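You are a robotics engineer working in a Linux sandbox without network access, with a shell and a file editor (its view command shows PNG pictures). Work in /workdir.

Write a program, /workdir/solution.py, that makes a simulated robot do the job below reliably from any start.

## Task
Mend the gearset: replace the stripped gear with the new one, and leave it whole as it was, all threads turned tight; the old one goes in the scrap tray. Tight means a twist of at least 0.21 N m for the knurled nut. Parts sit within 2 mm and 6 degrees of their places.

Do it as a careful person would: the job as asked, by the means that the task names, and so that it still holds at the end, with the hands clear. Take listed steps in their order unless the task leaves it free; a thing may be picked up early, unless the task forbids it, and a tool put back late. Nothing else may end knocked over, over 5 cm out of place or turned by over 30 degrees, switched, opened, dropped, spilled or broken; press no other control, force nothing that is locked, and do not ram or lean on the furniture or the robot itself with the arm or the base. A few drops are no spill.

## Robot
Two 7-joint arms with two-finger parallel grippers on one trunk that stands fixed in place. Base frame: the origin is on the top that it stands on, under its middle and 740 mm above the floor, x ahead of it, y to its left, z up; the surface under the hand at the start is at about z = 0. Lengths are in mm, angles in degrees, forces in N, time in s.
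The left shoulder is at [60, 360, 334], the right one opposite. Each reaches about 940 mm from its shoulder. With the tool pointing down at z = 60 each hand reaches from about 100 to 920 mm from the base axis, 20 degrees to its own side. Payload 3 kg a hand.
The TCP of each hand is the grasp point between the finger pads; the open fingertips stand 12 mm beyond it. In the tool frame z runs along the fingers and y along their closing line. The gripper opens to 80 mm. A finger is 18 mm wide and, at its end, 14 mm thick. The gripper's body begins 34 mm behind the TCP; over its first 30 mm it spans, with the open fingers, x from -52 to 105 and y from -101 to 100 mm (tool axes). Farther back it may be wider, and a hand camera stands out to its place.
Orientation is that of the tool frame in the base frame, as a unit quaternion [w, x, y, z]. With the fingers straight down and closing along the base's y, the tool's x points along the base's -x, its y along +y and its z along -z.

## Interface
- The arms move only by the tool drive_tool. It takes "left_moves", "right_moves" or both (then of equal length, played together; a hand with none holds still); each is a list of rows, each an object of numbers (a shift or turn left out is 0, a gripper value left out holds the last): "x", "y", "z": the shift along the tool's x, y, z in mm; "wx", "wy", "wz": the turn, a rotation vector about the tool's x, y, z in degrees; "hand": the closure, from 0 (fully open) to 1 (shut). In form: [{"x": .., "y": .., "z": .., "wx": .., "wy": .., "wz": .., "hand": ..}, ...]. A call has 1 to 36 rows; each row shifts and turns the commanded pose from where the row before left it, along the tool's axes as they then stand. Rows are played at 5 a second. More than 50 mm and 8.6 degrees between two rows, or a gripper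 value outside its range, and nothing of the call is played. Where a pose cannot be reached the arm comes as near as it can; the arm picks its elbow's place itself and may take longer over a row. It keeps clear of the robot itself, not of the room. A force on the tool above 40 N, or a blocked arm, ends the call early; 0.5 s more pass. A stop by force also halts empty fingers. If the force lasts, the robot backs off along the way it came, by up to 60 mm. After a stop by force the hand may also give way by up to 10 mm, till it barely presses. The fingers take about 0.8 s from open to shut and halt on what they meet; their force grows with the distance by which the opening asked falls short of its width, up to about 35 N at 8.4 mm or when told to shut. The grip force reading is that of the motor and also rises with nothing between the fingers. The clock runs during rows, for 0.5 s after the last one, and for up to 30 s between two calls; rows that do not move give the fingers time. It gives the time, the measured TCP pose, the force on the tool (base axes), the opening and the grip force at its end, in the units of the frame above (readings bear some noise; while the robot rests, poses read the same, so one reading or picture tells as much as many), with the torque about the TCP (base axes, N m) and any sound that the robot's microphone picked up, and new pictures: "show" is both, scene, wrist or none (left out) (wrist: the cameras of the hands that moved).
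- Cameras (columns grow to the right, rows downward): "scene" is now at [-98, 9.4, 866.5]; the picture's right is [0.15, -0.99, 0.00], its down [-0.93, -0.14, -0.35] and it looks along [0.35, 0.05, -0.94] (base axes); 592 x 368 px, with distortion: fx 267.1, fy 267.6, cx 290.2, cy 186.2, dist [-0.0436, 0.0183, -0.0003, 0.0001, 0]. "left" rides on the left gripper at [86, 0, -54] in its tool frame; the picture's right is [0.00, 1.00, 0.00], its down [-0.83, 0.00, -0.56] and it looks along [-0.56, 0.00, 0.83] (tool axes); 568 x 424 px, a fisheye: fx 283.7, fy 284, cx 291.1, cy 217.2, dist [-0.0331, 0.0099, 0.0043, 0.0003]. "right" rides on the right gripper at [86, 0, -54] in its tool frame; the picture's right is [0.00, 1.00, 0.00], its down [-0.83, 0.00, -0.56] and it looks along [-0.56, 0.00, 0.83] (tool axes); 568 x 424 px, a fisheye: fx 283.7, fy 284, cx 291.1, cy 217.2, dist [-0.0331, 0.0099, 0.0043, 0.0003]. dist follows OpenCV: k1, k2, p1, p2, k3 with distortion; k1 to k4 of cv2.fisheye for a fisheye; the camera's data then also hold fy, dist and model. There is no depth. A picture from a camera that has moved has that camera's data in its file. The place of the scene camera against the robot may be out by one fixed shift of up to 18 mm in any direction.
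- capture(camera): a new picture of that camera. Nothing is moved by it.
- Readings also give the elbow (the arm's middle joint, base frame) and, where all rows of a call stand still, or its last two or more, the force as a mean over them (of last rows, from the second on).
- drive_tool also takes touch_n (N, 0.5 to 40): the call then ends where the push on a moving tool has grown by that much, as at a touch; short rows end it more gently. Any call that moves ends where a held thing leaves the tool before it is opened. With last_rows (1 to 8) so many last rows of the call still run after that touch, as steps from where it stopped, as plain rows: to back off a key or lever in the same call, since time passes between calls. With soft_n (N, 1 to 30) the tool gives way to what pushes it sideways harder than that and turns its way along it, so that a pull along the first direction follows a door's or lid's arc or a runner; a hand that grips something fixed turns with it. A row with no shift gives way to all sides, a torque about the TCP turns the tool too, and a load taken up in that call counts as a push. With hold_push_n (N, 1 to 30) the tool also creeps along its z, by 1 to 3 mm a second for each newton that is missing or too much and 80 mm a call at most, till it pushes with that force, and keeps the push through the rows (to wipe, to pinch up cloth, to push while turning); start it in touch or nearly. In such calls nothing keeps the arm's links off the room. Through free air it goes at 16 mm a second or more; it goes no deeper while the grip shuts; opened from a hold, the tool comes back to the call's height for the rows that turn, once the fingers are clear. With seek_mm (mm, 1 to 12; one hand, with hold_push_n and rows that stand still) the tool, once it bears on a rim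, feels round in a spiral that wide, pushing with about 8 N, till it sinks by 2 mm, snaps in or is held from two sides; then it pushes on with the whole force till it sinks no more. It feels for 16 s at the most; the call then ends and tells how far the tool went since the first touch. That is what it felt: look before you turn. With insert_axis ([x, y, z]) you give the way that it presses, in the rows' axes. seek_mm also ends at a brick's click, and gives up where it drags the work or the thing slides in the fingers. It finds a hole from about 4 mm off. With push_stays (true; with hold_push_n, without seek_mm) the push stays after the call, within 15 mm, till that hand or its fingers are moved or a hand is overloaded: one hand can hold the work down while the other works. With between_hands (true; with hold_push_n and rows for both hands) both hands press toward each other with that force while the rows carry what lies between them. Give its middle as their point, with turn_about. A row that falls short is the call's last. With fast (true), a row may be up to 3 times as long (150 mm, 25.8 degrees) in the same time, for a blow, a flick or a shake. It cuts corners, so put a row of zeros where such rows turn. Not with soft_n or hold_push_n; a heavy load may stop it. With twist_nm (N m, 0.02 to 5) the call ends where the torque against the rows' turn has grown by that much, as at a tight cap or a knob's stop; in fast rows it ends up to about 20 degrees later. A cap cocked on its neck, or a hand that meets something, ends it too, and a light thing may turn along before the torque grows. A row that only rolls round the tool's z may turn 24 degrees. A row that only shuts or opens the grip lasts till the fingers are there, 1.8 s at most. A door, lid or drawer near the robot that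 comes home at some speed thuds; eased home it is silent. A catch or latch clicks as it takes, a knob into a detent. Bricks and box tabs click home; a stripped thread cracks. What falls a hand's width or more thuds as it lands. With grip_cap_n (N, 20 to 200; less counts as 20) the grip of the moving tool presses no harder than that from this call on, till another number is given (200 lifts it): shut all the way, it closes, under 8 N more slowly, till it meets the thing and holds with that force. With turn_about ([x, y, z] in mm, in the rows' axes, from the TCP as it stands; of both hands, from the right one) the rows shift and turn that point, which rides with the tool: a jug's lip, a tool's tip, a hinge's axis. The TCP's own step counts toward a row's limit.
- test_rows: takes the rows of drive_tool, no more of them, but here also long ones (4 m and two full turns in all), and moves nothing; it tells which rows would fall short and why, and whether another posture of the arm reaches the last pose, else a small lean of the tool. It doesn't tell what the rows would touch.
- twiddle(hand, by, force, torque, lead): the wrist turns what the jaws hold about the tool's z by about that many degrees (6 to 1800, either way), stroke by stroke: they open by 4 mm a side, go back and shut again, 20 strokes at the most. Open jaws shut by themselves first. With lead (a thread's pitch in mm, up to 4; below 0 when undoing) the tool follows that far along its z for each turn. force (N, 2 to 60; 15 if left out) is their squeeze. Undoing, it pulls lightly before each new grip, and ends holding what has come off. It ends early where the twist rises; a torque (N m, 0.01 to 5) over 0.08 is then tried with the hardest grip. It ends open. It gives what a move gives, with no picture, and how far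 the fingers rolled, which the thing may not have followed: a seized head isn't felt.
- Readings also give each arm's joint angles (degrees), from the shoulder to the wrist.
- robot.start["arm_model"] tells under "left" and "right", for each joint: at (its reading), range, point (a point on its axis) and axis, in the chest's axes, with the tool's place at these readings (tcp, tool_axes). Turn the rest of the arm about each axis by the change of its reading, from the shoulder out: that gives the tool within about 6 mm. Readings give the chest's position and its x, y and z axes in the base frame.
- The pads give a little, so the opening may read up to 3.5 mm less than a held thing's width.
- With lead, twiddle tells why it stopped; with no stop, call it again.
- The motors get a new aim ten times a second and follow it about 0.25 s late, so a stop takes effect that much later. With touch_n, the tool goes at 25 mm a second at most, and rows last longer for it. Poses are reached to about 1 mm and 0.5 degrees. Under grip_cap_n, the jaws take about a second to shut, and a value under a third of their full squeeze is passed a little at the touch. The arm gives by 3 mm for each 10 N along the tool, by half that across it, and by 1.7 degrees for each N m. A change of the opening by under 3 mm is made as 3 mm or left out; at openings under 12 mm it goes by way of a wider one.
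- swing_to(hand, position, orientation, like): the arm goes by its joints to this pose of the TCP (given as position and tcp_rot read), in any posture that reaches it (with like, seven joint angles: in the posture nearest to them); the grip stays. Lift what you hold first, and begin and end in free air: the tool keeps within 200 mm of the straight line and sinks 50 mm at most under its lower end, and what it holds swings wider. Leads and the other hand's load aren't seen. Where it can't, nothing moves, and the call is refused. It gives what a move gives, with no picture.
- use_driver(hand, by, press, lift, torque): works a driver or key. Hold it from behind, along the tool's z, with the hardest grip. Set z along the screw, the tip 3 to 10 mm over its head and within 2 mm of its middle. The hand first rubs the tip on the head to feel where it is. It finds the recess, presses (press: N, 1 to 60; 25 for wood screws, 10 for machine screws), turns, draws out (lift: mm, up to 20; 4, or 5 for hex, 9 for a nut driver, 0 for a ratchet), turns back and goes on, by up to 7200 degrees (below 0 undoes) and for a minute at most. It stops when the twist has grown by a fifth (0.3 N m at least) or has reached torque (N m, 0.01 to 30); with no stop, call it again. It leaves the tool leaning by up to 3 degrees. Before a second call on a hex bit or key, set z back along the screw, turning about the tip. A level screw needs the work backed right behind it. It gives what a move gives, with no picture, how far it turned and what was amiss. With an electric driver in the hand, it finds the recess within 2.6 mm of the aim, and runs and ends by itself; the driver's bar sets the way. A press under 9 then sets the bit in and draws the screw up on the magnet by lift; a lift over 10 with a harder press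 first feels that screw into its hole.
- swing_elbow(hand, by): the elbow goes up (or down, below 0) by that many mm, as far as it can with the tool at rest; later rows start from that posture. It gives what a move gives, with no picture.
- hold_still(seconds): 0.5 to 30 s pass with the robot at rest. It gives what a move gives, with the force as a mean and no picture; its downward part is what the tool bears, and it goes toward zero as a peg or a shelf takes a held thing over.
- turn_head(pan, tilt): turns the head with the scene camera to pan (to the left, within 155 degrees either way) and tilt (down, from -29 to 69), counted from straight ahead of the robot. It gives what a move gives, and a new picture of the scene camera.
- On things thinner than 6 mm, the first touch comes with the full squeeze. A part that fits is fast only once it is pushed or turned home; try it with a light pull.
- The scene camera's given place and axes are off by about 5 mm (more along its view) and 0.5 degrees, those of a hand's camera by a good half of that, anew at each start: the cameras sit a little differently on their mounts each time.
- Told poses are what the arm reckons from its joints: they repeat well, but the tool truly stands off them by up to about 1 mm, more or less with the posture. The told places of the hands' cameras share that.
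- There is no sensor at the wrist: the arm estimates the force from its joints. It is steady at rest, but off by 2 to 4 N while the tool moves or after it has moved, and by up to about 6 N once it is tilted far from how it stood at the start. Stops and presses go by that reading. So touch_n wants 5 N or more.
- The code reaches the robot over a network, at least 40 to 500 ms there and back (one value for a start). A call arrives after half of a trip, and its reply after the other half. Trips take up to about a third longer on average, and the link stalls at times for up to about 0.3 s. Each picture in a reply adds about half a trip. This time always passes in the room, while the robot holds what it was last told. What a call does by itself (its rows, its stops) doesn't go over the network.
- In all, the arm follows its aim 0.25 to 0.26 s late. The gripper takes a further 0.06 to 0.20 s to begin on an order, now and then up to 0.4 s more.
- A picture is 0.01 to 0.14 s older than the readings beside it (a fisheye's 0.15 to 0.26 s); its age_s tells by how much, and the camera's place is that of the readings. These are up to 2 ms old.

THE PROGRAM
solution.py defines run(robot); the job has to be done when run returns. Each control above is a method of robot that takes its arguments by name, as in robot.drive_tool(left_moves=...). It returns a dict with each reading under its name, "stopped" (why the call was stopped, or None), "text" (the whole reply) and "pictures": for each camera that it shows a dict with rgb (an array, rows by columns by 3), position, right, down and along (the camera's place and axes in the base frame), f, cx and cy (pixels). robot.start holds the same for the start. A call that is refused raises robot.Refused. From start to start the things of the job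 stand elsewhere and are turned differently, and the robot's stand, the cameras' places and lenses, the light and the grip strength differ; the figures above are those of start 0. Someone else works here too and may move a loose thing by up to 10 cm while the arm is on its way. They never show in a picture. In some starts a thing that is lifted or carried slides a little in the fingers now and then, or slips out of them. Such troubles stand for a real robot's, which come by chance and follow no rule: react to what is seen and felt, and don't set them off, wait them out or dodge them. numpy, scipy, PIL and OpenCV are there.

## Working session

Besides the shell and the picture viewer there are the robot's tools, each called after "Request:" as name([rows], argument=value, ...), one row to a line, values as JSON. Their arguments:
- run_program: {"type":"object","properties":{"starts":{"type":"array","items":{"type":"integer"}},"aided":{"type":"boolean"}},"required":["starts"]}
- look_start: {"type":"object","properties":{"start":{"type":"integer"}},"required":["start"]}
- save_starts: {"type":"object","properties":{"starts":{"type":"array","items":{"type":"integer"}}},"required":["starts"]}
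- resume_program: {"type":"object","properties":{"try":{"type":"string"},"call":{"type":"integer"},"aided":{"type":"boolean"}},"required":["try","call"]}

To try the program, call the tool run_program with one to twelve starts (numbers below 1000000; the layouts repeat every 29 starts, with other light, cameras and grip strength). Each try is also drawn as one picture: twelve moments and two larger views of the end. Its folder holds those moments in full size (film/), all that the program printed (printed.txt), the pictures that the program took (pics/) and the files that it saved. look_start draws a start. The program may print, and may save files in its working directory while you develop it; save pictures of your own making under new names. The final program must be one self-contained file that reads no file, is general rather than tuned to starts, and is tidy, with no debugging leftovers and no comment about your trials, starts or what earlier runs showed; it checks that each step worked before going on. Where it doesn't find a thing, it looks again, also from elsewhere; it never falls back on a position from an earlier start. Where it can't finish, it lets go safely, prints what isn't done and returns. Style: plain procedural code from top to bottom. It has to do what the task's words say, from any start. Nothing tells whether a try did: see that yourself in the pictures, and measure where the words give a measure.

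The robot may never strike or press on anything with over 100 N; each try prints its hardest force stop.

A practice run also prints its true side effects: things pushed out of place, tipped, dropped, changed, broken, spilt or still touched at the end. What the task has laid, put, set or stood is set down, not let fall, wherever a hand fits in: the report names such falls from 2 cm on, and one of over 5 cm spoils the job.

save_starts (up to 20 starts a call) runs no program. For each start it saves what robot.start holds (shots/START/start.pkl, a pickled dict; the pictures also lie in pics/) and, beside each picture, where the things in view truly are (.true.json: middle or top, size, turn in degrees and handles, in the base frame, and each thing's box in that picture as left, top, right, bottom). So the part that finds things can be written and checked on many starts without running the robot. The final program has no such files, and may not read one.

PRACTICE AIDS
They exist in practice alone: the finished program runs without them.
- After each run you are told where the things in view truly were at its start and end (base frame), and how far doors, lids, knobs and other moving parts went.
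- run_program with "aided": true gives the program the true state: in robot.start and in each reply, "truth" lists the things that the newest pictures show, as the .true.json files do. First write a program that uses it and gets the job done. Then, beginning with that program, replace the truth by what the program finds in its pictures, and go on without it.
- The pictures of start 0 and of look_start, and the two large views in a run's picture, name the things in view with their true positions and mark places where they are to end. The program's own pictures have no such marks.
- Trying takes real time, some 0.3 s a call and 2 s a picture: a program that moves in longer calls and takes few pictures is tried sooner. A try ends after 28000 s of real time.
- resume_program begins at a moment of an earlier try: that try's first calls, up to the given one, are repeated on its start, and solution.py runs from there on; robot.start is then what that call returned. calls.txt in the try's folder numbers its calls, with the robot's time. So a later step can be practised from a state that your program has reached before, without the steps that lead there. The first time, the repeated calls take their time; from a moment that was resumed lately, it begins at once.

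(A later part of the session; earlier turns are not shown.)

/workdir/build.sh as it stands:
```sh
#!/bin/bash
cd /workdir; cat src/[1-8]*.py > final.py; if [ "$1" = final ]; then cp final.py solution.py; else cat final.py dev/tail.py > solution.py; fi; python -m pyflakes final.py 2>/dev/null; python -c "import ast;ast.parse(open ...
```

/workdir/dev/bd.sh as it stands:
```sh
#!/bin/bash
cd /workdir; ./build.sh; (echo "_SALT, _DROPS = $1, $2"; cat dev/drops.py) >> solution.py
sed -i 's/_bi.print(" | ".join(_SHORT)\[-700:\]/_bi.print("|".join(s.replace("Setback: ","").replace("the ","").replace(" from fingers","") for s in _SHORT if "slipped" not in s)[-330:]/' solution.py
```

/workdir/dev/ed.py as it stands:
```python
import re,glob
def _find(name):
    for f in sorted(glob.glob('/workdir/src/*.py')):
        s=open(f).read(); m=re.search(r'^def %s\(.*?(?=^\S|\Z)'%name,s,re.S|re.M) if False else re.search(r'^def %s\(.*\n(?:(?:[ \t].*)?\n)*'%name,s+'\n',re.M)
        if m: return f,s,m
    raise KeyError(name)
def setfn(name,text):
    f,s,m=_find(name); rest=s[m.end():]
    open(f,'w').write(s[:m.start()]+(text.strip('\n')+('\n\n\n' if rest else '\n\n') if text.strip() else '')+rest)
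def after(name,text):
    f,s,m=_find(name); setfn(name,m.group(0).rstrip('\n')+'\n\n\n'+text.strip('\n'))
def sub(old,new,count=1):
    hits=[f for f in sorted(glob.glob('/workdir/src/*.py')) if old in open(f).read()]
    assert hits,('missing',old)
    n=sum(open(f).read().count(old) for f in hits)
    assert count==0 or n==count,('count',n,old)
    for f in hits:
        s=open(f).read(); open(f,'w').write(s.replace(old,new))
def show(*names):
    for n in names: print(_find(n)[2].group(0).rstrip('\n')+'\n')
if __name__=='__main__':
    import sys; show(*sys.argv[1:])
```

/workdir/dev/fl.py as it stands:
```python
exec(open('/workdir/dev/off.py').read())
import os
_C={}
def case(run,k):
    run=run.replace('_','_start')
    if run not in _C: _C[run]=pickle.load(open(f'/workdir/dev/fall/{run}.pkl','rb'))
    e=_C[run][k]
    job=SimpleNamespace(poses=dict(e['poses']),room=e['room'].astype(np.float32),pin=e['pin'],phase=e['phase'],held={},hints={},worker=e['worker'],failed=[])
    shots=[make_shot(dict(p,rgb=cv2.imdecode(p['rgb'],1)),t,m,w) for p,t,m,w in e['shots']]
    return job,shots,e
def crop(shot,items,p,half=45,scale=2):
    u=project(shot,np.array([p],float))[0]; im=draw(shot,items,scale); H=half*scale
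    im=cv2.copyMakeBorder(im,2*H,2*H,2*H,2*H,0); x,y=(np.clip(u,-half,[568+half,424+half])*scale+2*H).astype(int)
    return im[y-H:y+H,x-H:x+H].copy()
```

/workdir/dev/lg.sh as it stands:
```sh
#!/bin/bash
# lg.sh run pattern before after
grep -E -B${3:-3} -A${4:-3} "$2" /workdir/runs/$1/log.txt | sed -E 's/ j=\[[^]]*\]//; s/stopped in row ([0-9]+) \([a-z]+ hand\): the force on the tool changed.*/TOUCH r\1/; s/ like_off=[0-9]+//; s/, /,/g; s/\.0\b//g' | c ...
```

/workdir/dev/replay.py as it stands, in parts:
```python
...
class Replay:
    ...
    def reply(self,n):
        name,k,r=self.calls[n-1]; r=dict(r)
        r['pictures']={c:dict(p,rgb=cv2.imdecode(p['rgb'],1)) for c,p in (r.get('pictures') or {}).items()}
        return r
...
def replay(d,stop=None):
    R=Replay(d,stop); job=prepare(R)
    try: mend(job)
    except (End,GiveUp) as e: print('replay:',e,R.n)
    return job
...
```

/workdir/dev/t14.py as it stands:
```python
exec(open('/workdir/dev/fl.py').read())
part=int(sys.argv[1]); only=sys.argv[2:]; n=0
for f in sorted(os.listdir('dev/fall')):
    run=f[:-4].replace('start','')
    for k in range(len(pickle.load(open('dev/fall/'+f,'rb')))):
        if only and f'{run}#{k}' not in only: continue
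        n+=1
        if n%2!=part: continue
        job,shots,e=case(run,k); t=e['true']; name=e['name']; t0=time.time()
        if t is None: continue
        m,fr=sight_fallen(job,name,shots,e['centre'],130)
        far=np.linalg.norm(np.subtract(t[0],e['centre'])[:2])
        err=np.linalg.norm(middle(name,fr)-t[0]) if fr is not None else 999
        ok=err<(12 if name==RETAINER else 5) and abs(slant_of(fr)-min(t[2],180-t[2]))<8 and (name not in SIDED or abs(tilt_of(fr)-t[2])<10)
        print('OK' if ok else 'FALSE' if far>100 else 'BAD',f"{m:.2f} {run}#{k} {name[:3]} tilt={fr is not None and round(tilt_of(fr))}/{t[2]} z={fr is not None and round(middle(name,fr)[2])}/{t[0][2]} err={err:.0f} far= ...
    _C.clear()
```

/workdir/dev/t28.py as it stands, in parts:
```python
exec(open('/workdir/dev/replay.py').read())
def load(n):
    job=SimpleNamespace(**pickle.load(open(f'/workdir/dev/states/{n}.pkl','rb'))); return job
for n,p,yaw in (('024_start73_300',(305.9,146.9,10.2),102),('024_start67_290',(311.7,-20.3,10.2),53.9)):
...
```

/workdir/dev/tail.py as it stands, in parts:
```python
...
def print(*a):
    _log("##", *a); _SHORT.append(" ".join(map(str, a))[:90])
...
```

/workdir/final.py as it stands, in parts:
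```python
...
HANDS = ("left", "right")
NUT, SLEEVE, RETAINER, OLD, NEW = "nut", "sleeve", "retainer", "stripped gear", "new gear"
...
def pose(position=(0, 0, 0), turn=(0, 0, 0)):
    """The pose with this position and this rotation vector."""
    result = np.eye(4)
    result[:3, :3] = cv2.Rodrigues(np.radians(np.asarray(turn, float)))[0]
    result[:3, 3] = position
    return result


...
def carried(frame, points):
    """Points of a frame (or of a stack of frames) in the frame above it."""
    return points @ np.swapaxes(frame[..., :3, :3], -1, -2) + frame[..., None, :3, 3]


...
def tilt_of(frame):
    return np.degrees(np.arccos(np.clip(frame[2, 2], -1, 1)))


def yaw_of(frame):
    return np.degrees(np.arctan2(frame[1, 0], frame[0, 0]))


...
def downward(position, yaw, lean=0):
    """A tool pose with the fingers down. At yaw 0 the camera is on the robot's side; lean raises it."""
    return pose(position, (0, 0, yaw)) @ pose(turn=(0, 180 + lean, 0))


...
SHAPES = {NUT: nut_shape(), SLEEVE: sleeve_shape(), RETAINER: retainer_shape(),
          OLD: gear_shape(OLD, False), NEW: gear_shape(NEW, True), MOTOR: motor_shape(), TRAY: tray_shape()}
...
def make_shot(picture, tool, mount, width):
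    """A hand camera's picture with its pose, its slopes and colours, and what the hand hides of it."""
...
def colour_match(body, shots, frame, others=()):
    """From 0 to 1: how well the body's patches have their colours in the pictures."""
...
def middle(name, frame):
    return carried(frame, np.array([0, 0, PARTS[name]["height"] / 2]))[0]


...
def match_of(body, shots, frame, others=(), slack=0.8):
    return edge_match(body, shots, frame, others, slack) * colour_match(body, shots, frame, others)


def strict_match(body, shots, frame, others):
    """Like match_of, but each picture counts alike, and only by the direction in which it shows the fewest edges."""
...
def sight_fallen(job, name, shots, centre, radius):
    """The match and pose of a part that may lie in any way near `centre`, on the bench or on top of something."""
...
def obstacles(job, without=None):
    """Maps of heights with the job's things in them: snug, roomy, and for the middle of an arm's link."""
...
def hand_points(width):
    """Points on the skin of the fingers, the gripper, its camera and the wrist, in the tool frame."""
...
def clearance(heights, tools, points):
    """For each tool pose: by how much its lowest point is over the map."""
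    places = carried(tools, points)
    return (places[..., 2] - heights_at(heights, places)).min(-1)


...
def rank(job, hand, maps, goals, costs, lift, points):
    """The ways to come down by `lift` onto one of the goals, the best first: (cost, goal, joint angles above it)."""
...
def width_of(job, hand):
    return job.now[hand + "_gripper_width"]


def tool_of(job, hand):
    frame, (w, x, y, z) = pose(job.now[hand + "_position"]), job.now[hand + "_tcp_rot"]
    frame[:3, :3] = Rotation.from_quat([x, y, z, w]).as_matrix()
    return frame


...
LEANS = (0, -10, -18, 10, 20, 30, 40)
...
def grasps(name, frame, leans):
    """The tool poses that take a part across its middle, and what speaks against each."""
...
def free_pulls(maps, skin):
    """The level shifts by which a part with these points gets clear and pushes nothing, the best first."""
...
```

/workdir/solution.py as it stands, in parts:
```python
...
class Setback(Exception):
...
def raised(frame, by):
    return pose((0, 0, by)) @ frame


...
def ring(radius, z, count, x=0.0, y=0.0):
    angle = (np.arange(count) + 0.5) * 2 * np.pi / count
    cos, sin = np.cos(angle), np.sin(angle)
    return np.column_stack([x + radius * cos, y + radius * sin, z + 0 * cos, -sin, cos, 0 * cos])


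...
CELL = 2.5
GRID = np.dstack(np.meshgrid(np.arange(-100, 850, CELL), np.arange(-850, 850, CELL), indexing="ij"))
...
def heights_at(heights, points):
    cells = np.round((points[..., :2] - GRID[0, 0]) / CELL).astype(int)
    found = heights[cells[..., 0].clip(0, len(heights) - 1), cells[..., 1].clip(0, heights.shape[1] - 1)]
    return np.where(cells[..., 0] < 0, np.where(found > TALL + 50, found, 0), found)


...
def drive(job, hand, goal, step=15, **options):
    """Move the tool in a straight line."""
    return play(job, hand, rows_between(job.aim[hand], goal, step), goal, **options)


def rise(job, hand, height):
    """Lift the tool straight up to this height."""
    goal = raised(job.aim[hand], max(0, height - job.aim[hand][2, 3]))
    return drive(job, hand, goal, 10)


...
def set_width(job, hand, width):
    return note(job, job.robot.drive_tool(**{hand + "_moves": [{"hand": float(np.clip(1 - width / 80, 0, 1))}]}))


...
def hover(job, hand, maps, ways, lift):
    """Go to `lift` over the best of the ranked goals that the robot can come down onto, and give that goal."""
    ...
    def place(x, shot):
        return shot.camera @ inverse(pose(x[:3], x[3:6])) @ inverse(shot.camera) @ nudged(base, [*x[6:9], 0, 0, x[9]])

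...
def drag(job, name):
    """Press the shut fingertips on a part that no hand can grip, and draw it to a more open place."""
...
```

View /workdir/dev/a.png

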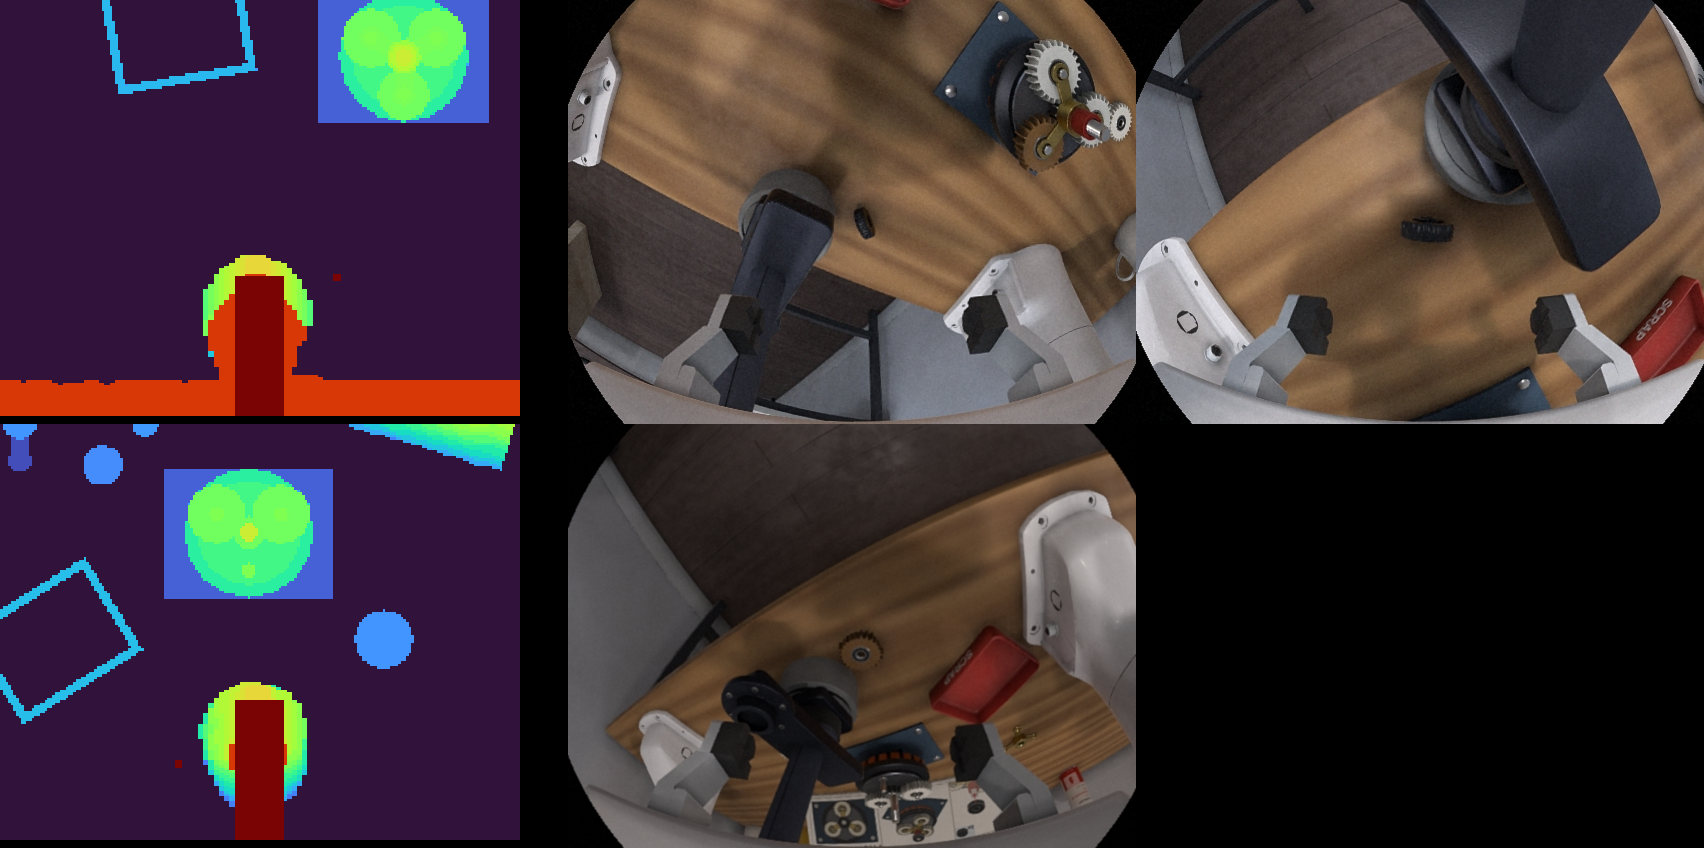

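```bash
cd /workdir && cat > dev/t29.py <<'E'
exec(open('/workdir/dev/replay.py').read())
def load(n):
    job=SimpleNamespace(**pickle.load(open(f'/workdir/dev/states/{n}.pkl','rb'))); return job
def shot_at(job,R,c):
    r=R.reply(c); h=list(r['pictures'])[0]; job.now=r
    s=make_shot(r['pictures'][h],tool_of(job,h),job.mounts[h],width_of(job,h)); s.hand=h; return s
if __name__=='__main__':
    job=load('024_start84_160'); R=Replay('024_start84'); shots=[shot_at(job,R,c) for c in (179,184)]
    m,f=sight_fallen(job,NUT,shots,np.array([28,-72,0.]),130); print(m,f[:3,3],tilt_of(f))
    for s in shots: print(strict_match(SHAPES[NUT],[s],f,()),match_of(SHAPES[NUT],[s],f),colour_match(SHAPES[NUT],[s],f,()))
    job.poses[NUT]=f
    g,c=grasps(NUT,f,LEANS)
    for h in HANDS:
        w=rank(job,h,obstacles(job,NUT),g,c,60,hand_points(51)); print(h,len(w),[(round(x[0]),round(yaw_of(x[1])),round(180-tilt_of(x[1]))) for x in w[:30:3]])
    job=load('024_start75_262'); name=OLD; job.poses[OLD]=pose((-27,78,0))
    maps, points, frame = obstacles(job, name), hand_points(0), job.poses[name]
    skin = carried(frame, SHAPES[name].edges[:, :3])
    top = np.array([*middle(name, frame)[:2], skin[:, 2].max()])
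    goals = np.array([pose(top)@downward((0,0,0), yaw, lean)@pose(turn=(roll,0,0))@pose((0,0,-11)) for yaw in range(0, 360, 10) for lean in LEANS for roll in (0,-12,12,-24,24)])
    pulls=free_pulls(maps,skin); print(len(pulls),pulls[:6].round())
    for pull in pulls:
        clear = np.min([clearance(maps.snug, pose(step) @ goals, points) for step in np.linspace(0, pull, 8)], 0) > 0
        if clear.any(): print(pull.round(),clear.sum(),[len(rank(job,h,maps,goals[clear],np.zeros(clear.sum()),60,points)) for h in HANDS])
E
python dev/t29.py; python dev/t14.py 0 2>&1 | sort | awk '{print $1,$2}' | tr '\n' ' ' & python dev/t14.py 1 2>&1 | sort | awk '{print $1,$2}' | tr '\n' ' '; wait
```

```text
0.19225609498019144 [ 37.89 -79.91  13.13] 66.25571263797967
0.2909056848043588 0.49016708665700015 0.8232470964392026
0.15360650515602411 0.17137425943177317 0.5502601193128309
left 14 [(130, 132, 40), (273, 135, 40), (275, 135, 40), (293, 135, 40), (295, 135, 40)]
right 4 [(353, 150, 40), (375, 150, 40)]
37 [[-27.  65.   0.]
 [ -9.  69.   0.]
 [-43.  56.   0.]
 [  9.  69.   0.]
 [-56.  43.   0.]
 [-65.  27.   0.]]
[-27.  65.   0.] 47 [35, 4]
[-9. 69.  0.] 32 [31, 1]
[-43.  56.   0.] 61 [44, 5]
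[ 9. 69.  0.] 21 [18, 0]
[-56.  43.   0.] 64 [46, 5]
[-65.  27.   0.] 60 [46, 4]
[27. 65.  0.] 19 [15, 0]
[-17.  42.   0.] 54 [38, 4]
[-6. 45.  0.] 52 [35, 3]
[-27.  36.   0.] 62 [44, 5]
[ 6. 45.  0.] 50 [33, 2]
[-69.   9.   0.] 55 [44, 2]
[-36.  27.   0.] 63 [46, 4]
[17. 42.  0.] 47 [35, 0]
[43. 56.  0.] 29 [16, 0]
[-42.  17.   0.] 60 [46, 4]
[27. 36.  0.] 44 [35, 0]
[56. 43.  0.] 27 [25, 0]
[-45.   6.   0.] 55 [44, 2]
[65. 27.  0.] 26 [29, 0]
[-69.  -9.   0.] 33 [17, 0]
[36. 27.  0.] 40 [33, 0]
[-8. 18.  0.] 59 [42, 5]
[-3. 20.  0.] 55 [38, 5]
[-12.  16.   0.] 61 [46, 4]
[ 3. 20.  0.] 55 [38, 5]
[ 8. 18.  0.] 54 [35, 5]
[-16.  12.   0.] 62 [46, 4]
[-45.  -6.   0.] 40 [22, 1]
[12. 16.  0.] 53 [35, 5]
[-18.   8.   0.] 61 [46, 4]
[42. 17.  0.] 37 [32, 0]
[-20.   3.   0.] 57 [44, 3]
[16. 12.  0.] 50 [33, 5]
[-20.  -3.   0.] 51 [33, 3]
[18.  8.  0.] 46 [32, 5]
BAD 0.39 FALSE 0.05 FALSE 0.05 FALSE 0.05 FALSE 0.06 FALSE 0.06 FALSE 0.06 FALSE 0.07 FALSE 0.07 FALSE 0.07 FALSE 0.07 FALSE 0.07 FALSE 0.07 FALSE 0.08 FALSE 0.08 FALSE 0.08 FALSE 0.08 FALSE 0.08 FALSE 0.09 FALSE 0.10 FALSE 0.10 FALSE 0.12 FALSE 0.12 FALSE 0.13 FALSE 0.13 FALSE 0.13 FALSE 0.14 FALSE 0.15 FALSE 0.17 FALSE 0.19 FALSE 0.19 FALSE 0.21 OK 0.29 OK 0.31 OK 0.31 OK 0.34 OK 0.47 OK 0.47 OK 0.48 OK 0.52 OK 0.54 OK 0.55 OK 0.55 OK 0.58 OK 0.58 OK 0.58 OK 0.59 OK 0.60 OK 0.61 OK 0.61 OK 0.63 OK 0.64 OK 0.64 OK 0.65 OK 0.65 OK 0.66 OK 0.66 OK 0.66 OK 0.66 OK 0.66 OK 0.66 OK 0.67 OK 0.67 OK 0.67 OK 0.69 OK 0.69 OK 0.69 OK 0.70 OK 0.72 OK 0.72 OK 0.76 BAD 0.09 BAD 0.18 FALSE -0.01 FALSE 0.02 FALSE 0.05 FALSE 0.05 FALSE 0.06 FALSE 0.08 FALSE 0.08 FALSE 0.08 FALSE 0.08 FALSE 0.10 FALSE 0.10 FALSE 0.10 FALSE 0.10 FALSE 0.10 FALSE 0.11 FALSE 0.11 FALSE 0.12 FALSE 0.12 FALSE 0.12 FALSE 0.13 FALSE 0.13 FALSE 0.13 FALSE 0.14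 FALSE 0.15 FALSE 0.15 FALSE 0.16 FALSE 0.17 FALSE 0.18 OK 0.30 OK 0.35 OK 0.42 OK 0.42 OK 0.47 OK 0.47 OK 0.47 OK 0.48 OK 0.50 OK 0.51 OK 0.53 OK 0.53 OK 0.54 OK 0.55 OK 0.56 OK 0.56 OK 0.56 OK 0.57 OK 0.60 OK 0.61 OK 0.61 OK 0.62 OK 0.63 OK 0.64 OK 0.65 OK 0.65 OK 0.65 OK 0.68 OK 0.69 OK 0.70 OK 0.70 OK 0.71 OK 0.71 OK 0.72 OK 0.73 OK 0.73 OK 0.73 OK 0.74 OK 0.75 OK 0.76 OK 0.76 OK 0.80 
```

```bash
cd /workdir && cat > dev/e21.py <<'E'
exec(open('dev/ed.py').read().split("if __name__")[0])
setfn('free_pulls','''def free_pulls(maps, skin):
    """The level shifts by which a part with these points gets clear and pushes nothing, the best first."""
    room = sum((CELL * ndimage.distance_transform_edt(maps.snug < height)).clip(0, enough)
               for height, enough in ((10, 60), (40, 110))) + 2 * GRID[..., 0].clip(max=130)
    pulls = np.vstack([ring(length, 0, 24)[:, :3] for length in (20, 45, 70)])
    swept = skin + np.linspace(0, pulls, 8)[:, :, None]
    contacts = (heights_at(maps.snug, swept) > skin[:, 2] + 3).sum(2)
    pulls = pulls[(np.diff(contacts, axis=0) <= 0).all(0) & (contacts[-1] == 0)]
    return pulls[np.argsort(-heights_at(room, skin.mean(0) + pulls))]
''')
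setfn('drag','''def drag(job, name):
    """Press the shut fingertips on a part that no hand can grip, and draw it to a more open place."""
    maps, points, frame = obstacles(job, name), hand_points(0), job.poses[name]
    skin = carried(frame, SHAPES[name].edges[:, :3])
    top = np.array([*middle(name, frame)[:2], skin[:, 2].max()])
    goals = np.array([downward(top, yaw, lean) @ pose(turn=(cant, 0, 0)) @ pose((0, 0, -11))
                      for yaw in range(0, 360, 10) for lean in LEANS for cant in (0, -12, 12, -24, 24)])
    goals = goals[clearance(maps.snug, goals, points) > 0]
    costs = 150 * np.abs(goals[:, 2, 1]) + 50 * np.abs(goals[:, 2, 0])
    for pull in free_pulls(maps, skin):
        clear = np.min([clearance(maps.snug, pose(step) @ goals, points) for step in np.linspace(0, pull, 8)], 0) > 0
        for hand in HANDS if clear.any() else ():
            set_width(job, hand, 0)
            goal = hover(job, hand, obstacles(job), rank(job, hand, maps, goals[clear], costs[clear], 60, points), 60)
            if goal is not None:
                if drive(job, hand, raised(goal, 14), 8, touch_n=10):
                    drive(job, hand, raised(goal, -10), 2, touch_n=6)
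                    drive(job, hand, pose(pull) @ job.aim[hand], 4, touch_n=20)
                rise(job, hand, goal[2, 3] + 60)
                job.poses[name] = pose(pull) @ frame
                return
''')
E
python dev/e21.py; cat > dev/t30.py <<'E'
exec(open('/workdir/dev/t29.py').read().split("if __name__")[0])
job=load('024_start75_262'); name=OLD; job.poses[OLD]=pose((-27,78,0))
skin = carried(job.poses[name], SHAPES[name].edges[:, :3])
print(free_pulls(obstacles(job,name),skin)[:5].round())
print(clearance(obstacles(job).snug,np.zeros((0,4,4)),hand_points(0)))
for p in ((29,121),(38,105)):
    job.poses[OLD]=f=pose((*p,0)); g,c=grasps(name,f,LEANS)
    for h in HANDS:
        w=rank(job,h,obstacles(job,name),g,c,60,hand_points(70)); print(h,len(w),[(round(x[0]),round(yaw_of(x[1])),round(180-tilt_of(x[1]))) for x in w[:30:3]])
E
python dev/t30.py
python - <<'E'
s=open('/workdir/dev/drops.py').read()
open('/workdir/dev/drops.py','w').write(s.split('\n_closing = closing_lines')[0])
E
dev/bd.sh 31 3; tail -5 solution.py
```

```text
[[65. 27.  0.]
 [56. 43.  0.]
 [43. 56.  0.]
 [27. 65.  0.]
 [ 9. 69.  0.]]
[]
left 4 [(206, 60, 18), (218, -120, 20)]
right 24 [(73, -135, 20), (82, -150, 30), (84, -150, 30), (87, 60, 18), (99, -120, 30), (103, -150, 40), (105, -150, 40), (111, -135, 40)]
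left 4 [(175, 60, 18), (236, -120, 30)]
right 22 [(81, -150, 30), (84, -150, 30), (92, -120, 30), (94, -105, 30), (104, -135, 40), (105, -165, 30), (107, -165, 30), (109, -90, 30)]
1948 final.py
            rows = rows_between(job.aim[hand], nxt, 30); rows[0]["hand"] = float(1 - (width_of(job, hand) + 8) / 80)
            _log("## DROP", job.held[hand][0], _r(job.aim[hand][:3, 3], 0)); _SHORT.append("DROP " + job.held[hand][0])
            job.robot.drive_tool(**{hand + "_moves": rows + [{"x": 0}] * 2})
            note(job, job.robot.drive_tool(**{hand + "_moves": [{"hand": 1.0}]}))
    return _swing(job, hand, joints, goal)
```

Request:
run_program(starts=[72,73,67,75], aided=true)

```text
start 72: the program ran to its end; ended at 920 s after 373 calls; force stops 0; side effects: none; picture: runs/026_start72/film.png
truly, at the start (base frame, mm): new gear middle [120.0, -52.0, 7.0], turned 43.0 degrees; planet gear middle [263.0, -21.0, 72.0], turned -90.0 degrees; planet gear middle [263.0, 41.0, 72.0], turned -90.0 degrees; retainer plate middle [236.0, 10.0, 87.0], turned -90.0 degrees; knurled nut middle [245.0, 10.0, 117.0], turned -90.0 degrees; stripped gear middle [209.0, 10.0, 72.0], turned -90.0 degrees; scrap top [118.0, 135.0, 4.0], turned -117.0 degrees; lid middle [690.0, 370.0, 153.0], turned -90.0 degrees; lubricant can middle [690.0, 370.0, 81.0], turned -90.0 degrees; gear leaflet middle [521.0, -108.0, 133.0], turned -101.0 degrees
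truly, at the end (base frame, mm): new gear middle [209.0, 10.0, 72.0], turned 60.0 degrees; planet gear middle [263.0, -22.0, 72.0], turned -90.0 degrees; planet gear middle [263.0, 42.0, 72.0], turned -90.0 degrees; retainer plate middle [249.0, 2.0, 87.0], turned 30.0 degrees; spacer sleeve middle [245.0, 10.0, 103.0], turned -179.0 degrees; knurled nut middle [245.0, 10.0, 117.0], turned -108.0 degrees; stripped gear middle [117.0, 136.0, 11.0], turned -90.0 degrees; scrap top [118.0, 135.0, 4.0], turned -117.0 degrees; lid middle [690.0, 370.0, 153.0], turned -90.0 degrees; lubricant can middle [690.0, 370.0, 81.0], turned -90.0 degrees; yellow parts bin middle [620.0, -460.0, 63.0], turned -87.0 degrees
DROP new gear|DROP retainer|DROP retainer|The gearset is mended. cpu 124

start 73: the program ran to its end; ended at 3100 s after 1352 calls; force stops 1, the hardest at 40 N; side effects: none; picture: runs/026_start73/film.png
truly, at the start (base frame, mm): new gear middle [252.0, -193.0, 7.0], turned -94.0 degrees; planet gear middle [263.0, 29.0, 72.0], turned -90.0 degrees; planet gear middle [263.0, 91.0, 72.0], turned -90.0 degrees; retainer plate middle [236.0, 60.0, 87.0], turned -90.0 degrees; knurled nut middle [245.0, 60.0, 117.0], turned -90.0 degrees; stripped gear middle [209.0, 60.0, 72.0], turned -90.0 degrees; scrap top [211.0, 239.0, 4.0], turned -98.0 degrees; lid middle [690.0, 420.0, 153.0], turned -90.0 degrees; lubricant can middle [690.0, 420.0, 81.0], turned -90.0 degrees; gear leaflet middle [427.0, -30.0, 133.0], turned -90.0 degrees; yellow parts bin middle [620.0, -410.0, 63.0], turned -87.0 degrees
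truly, at the end (base frame, mm): new gear middle [209.0, 60.0, 72.0], turned 60.0 degrees; planet gear middle [263.0, 29.0, 72.0], turned -90.0 degrees; planet gear middle [263.0, 91.0, 72.0], turned -90.0 degrees; retainer plate middle [236.0, 60.0, 87.0], turned -90.0 degrees; spacer sleeve middle [357.0, 191.0, 10.0], turned -90.0 degrees; knurled nut middle [286.0, 209.0, 7.0], turned -89.0 degrees; stripped gear middle [218.0, 240.0, 11.0], turned -105.0 degrees; scrap top [211.0, 239.0, 4.0], turned -98.0 degrees; lid middle [690.0, 420.0, 153.0], turned -90.0 degrees; yellow parts bin middle [620.0, -410.0, 63.0], turned -87.0 degrees; lubricant can middle [690.0, 420.0, 81.0], turned -90.0 degrees
nd gets at sleeve|no hand gets at sleeve|no hand gets at sleeve|no hand gets at sleeve|no hand gets at sleeve|no hand gets at sleeve|no hand gets at sleeve|no hand gets at sleeve|no hand gets at sleeve|no hand gets at sleeve|no hand gets at sleeve|Stopped, as sleeve could not be brought to its place. Not done: put on sleeve, put cpu 761

start 67: the program ran to its end; ended at 2178 s after 1129 calls; force stops 0; side effects: none; picture: runs/026_start67/film.png
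truly, at the start (base frame, mm): new gear middle [310.0, -232.0, 7.0], turned 115.0 degrees; planet gear middle [263.0, -71.0, 72.0], turned -90.0 degrees; planet gear middle [263.0, -9.0, 72.0], turned -90.0 degrees; retainer plate middle [236.0, -40.0, 87.0], turned -90.0 degrees; knurled nut middle [245.0, -40.0, 117.0], turned -90.0 degrees; stripped gear middle [209.0, -40.0, 72.0], turned -90.0 degrees; scrap top [320.0, 188.0, 4.0], turned -111.0 degrees; lid middle [690.0, 320.0, 153.0], turned -90.0 degrees; gear leaflet middle [520.0, -168.0, 133.0], turned -71.0 degrees; lubricant can middle [690.0, 320.0, 81.0], turned -90.0 degrees; yellow parts bin middle [620.0, -510.0, 63.0], turned -87.0 degrees
truly, at the end (base frame, mm): 
nd gets at sleeve|no hand gets at sleeve|no hand gets at sleeve|no hand gets at sleeve|no hand gets at sleeve|no hand gets at sleeve|no hand gets at sleeve|no hand gets at sleeve|no hand gets at sleeve|no hand gets at sleeve|no hand gets at sleeve|Stopped, as sleeve could not be brought to its place. Not done: put on sleeve, put cpu 567

start 75: the program ran to its end; ended at 820 s after 403 calls; force stops 0; side effects: gs gear worn was dropped, not set down; picture: runs/026_start75/film.png
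truly, at the start (base frame, mm): new gear middle [95.0, -120.0, 7.0], turned 27.0 degrees; planet gear middle [213.0, -21.0, 72.0], turned -90.0 degrees; planet gear middle [213.0, 41.0, 72.0], turned -90.0 degrees; retainer plate middle [186.0, 10.0, 87.0], turned -90.0 degrees; spacer sleeve middle [195.0, 10.0, 103.0], turned -90.0 degrees; knurled nut middle [195.0, 10.0, 117.0], turned -90.0 degrees; stripped gear middle [159.0, 10.0, 72.0], turned -90.0 degrees; scrap top [90.0, 196.0, 4.0], turned -58.0 degrees; lid middle [640.0, 370.0, 153.0], turned -90.0 degrees; lubricant can middle [640.0, 370.0, 81.0], turned -90.0 degrees; yellow parts bin middle [572.0, -458.0, 63.0], turned -87.0 degrees
truly, at the end (base frame, mm): new gear middle [159.0, 10.0, 72.0], turned 120.0 degrees; planet gear middle [213.0, -21.0, 72.0], turned -90.0 degrees; planet gear middle [213.0, 41.0, 72.0], turned -90.0 degrees; retainer plate middle [186.0, 10.0, 87.0], turned -90.0 degrees; spacer sleeve middle [195.0, 10.0, 103.0], turned -140.0 degrees; knurled nut middle [195.0, 10.0, 117.0], turned 38.0 degrees; stripped gear middle [104.0, 196.0, 11.0], turned -101.0 degrees; scrap top [88.0, 203.0, 4.0], turned -56.0 degrees; lid middle [640.0, 370.0, 153.0], turned -90.0 degrees; lubricant can middle [640.0, 370.0, 81.0], turned -90.0 degrees; yellow parts bin middle [572.0, -458.0, 63.0], turned -87.0 degrees
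DROP stripped gear|DROP stripped gear|DROP new gear|The gearset is mended. cpu 103
```

```bash
cd /workdir && dev/lg.sh 026_start73 "no hand gets" 14 0 150 | grep -v "best_fit\|swing" | head -70
```

```text
   > measure_hold retainer m=0.61 [0.1,-0.2,17.3] axis [-0.1,-0.2] world [244,59.3,141] yaw 0.3 tilt 0.1 true ([234,59,149],-90,0)
   > register [244.7,59.7,0.1] yaw 0 tilt 0.1 m=0.69
284 drive r t=637 p=[244.9,59.5,159.3] w=27.4 F=[2,1,1] in=[9,5,9]/0  
285 drive r t=639 p=[244.8,59.6,147.3] w=27.4 F=[2,1,2] in=[9,4,9]/0 {'touch_n': 10} 
286 drive r t=645 p=[245.1,59.9,96.3] w=27.4 F=[4,1,3] in=[8,5,9]/0 {'touch_n': 8} 
287 drive r t=646 p=[245.3,60.1,96.7] w=27.4 F=[2,-1,2] in=[8,5,9]/0  
288 drive r t=648 p=[242.9,63.3,97.2] w=43.7 F=[-2,10,-1]  
289 drive r t=650 p=[244.5,59.2,158.3] w=45.2 F=[1,-0,1]  
290 drive r t=651 p=[244.4,59.2,158.1] w=45.2 F=[2,-0,1] {'show': 'wrist'} 
   > register [244.8,59.7,0.1] yaw -0 tilt 0 m=0.66
   > rank left 476->0 
   > rank right 476->0 
## Setback: no hand gets at the sleeve
--
   > inspect sleeve at [349,191,0] True [348.8,190.5,9.8] yaw 91.1 tilt 90.1 true ([357,191,10],-90,90)
   > rank left 476->0 
   > rank right 476->0 
## Setback: no hand gets at the sleeve
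--
   > inspect sleeve at [356,193,1] True [357.3,191.5,0.6] yaw 0.4 tilt 4.4 true ([357,191,10],-90,90)
   > rank left 348->0 
   > rank right 348->0 
## Setback: no hand gets at the sleeve
--
   > inspect sleeve at [357,192,0] True [357.6,191.2,0.2] yaw 0.2 tilt 4.5 true ([357,191,10],-90,90)
   > rank left 348->0 
   > rank right 348->0 
## Setback: no hand gets at the sleeve
--
   > inspect sleeve at [356,192,0] True [349.2,191.2,9.2] yaw 91.3 tilt 88 true ([357,191,10],-90,90)
   > rank left 478->0 
   > rank right 478->0 
## Setback: no hand gets at the sleeve
--
   > inspect sleeve at [349,191,0] True [349.1,190.8,9.7] yaw 90.5 tilt 89.8 true ([357,191,10],-90,90)
   > rank left 476->0 
   > rank right 476->0 
## Setback: no hand gets at the sleeve
--
   > inspect sleeve at [349,191,0] True [358.6,191.2,-0.3] yaw 0 tilt 0 true ([357,191,10],-90,90)
   > rank left 336->0 
   > rank right 336->0 
## Setback: no hand gets at the sleeve
--
   > inspect sleeve at [359,191,0] True [358.1,191.7,-0.6] yaw 0.2 tilt 7 true ([357,191,10],-90,90)
   > rank left 344->0 
   > rank right 344->0 
## Setback: no hand gets at the sleeve
--
   > inspect sleeve at [358,192,0] True [356.6,191.6,0.7] yaw 89.3 tilt 7 true ([357,191,10],-90,90)
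   > rank left 348->0 
   > rank right 348->0 
## Setback: no hand gets at the sleeve
--
   > inspect sleeve at [357,192,0] True [358.6,190.8,-0.2] yaw 88.8 tilt 0 true ([357,191,10],-90,90)
   > rank left 336->0 
   > rank right 336->0 
## Setback: no hand gets at the sleeve
--
   > inspect sleeve at [356,192,0] True [358.1,191.6,-0.9] yaw 0.3 tilt 3.4 true ([357,191,10],-90,90)
   > rank left 336->0 
   > rank right 336->0 
## Setback: no hand gets at the sleeve
--
   > inspect sleeve at [358,192,0] True [364.2,190.9,9.7] yaw -90.1 tilt 86.3 true ([357,191,10],-90,90)
   > rank left 476->0 
   > rank right 476->0 
## Setback: no hand gets at the sleeve
--
   > inspect sleeve at [358,196,4] True [349.2,190.7,9.5] yaw 91.3 tilt 88.4 true ([357,191,10],-90,90)
```

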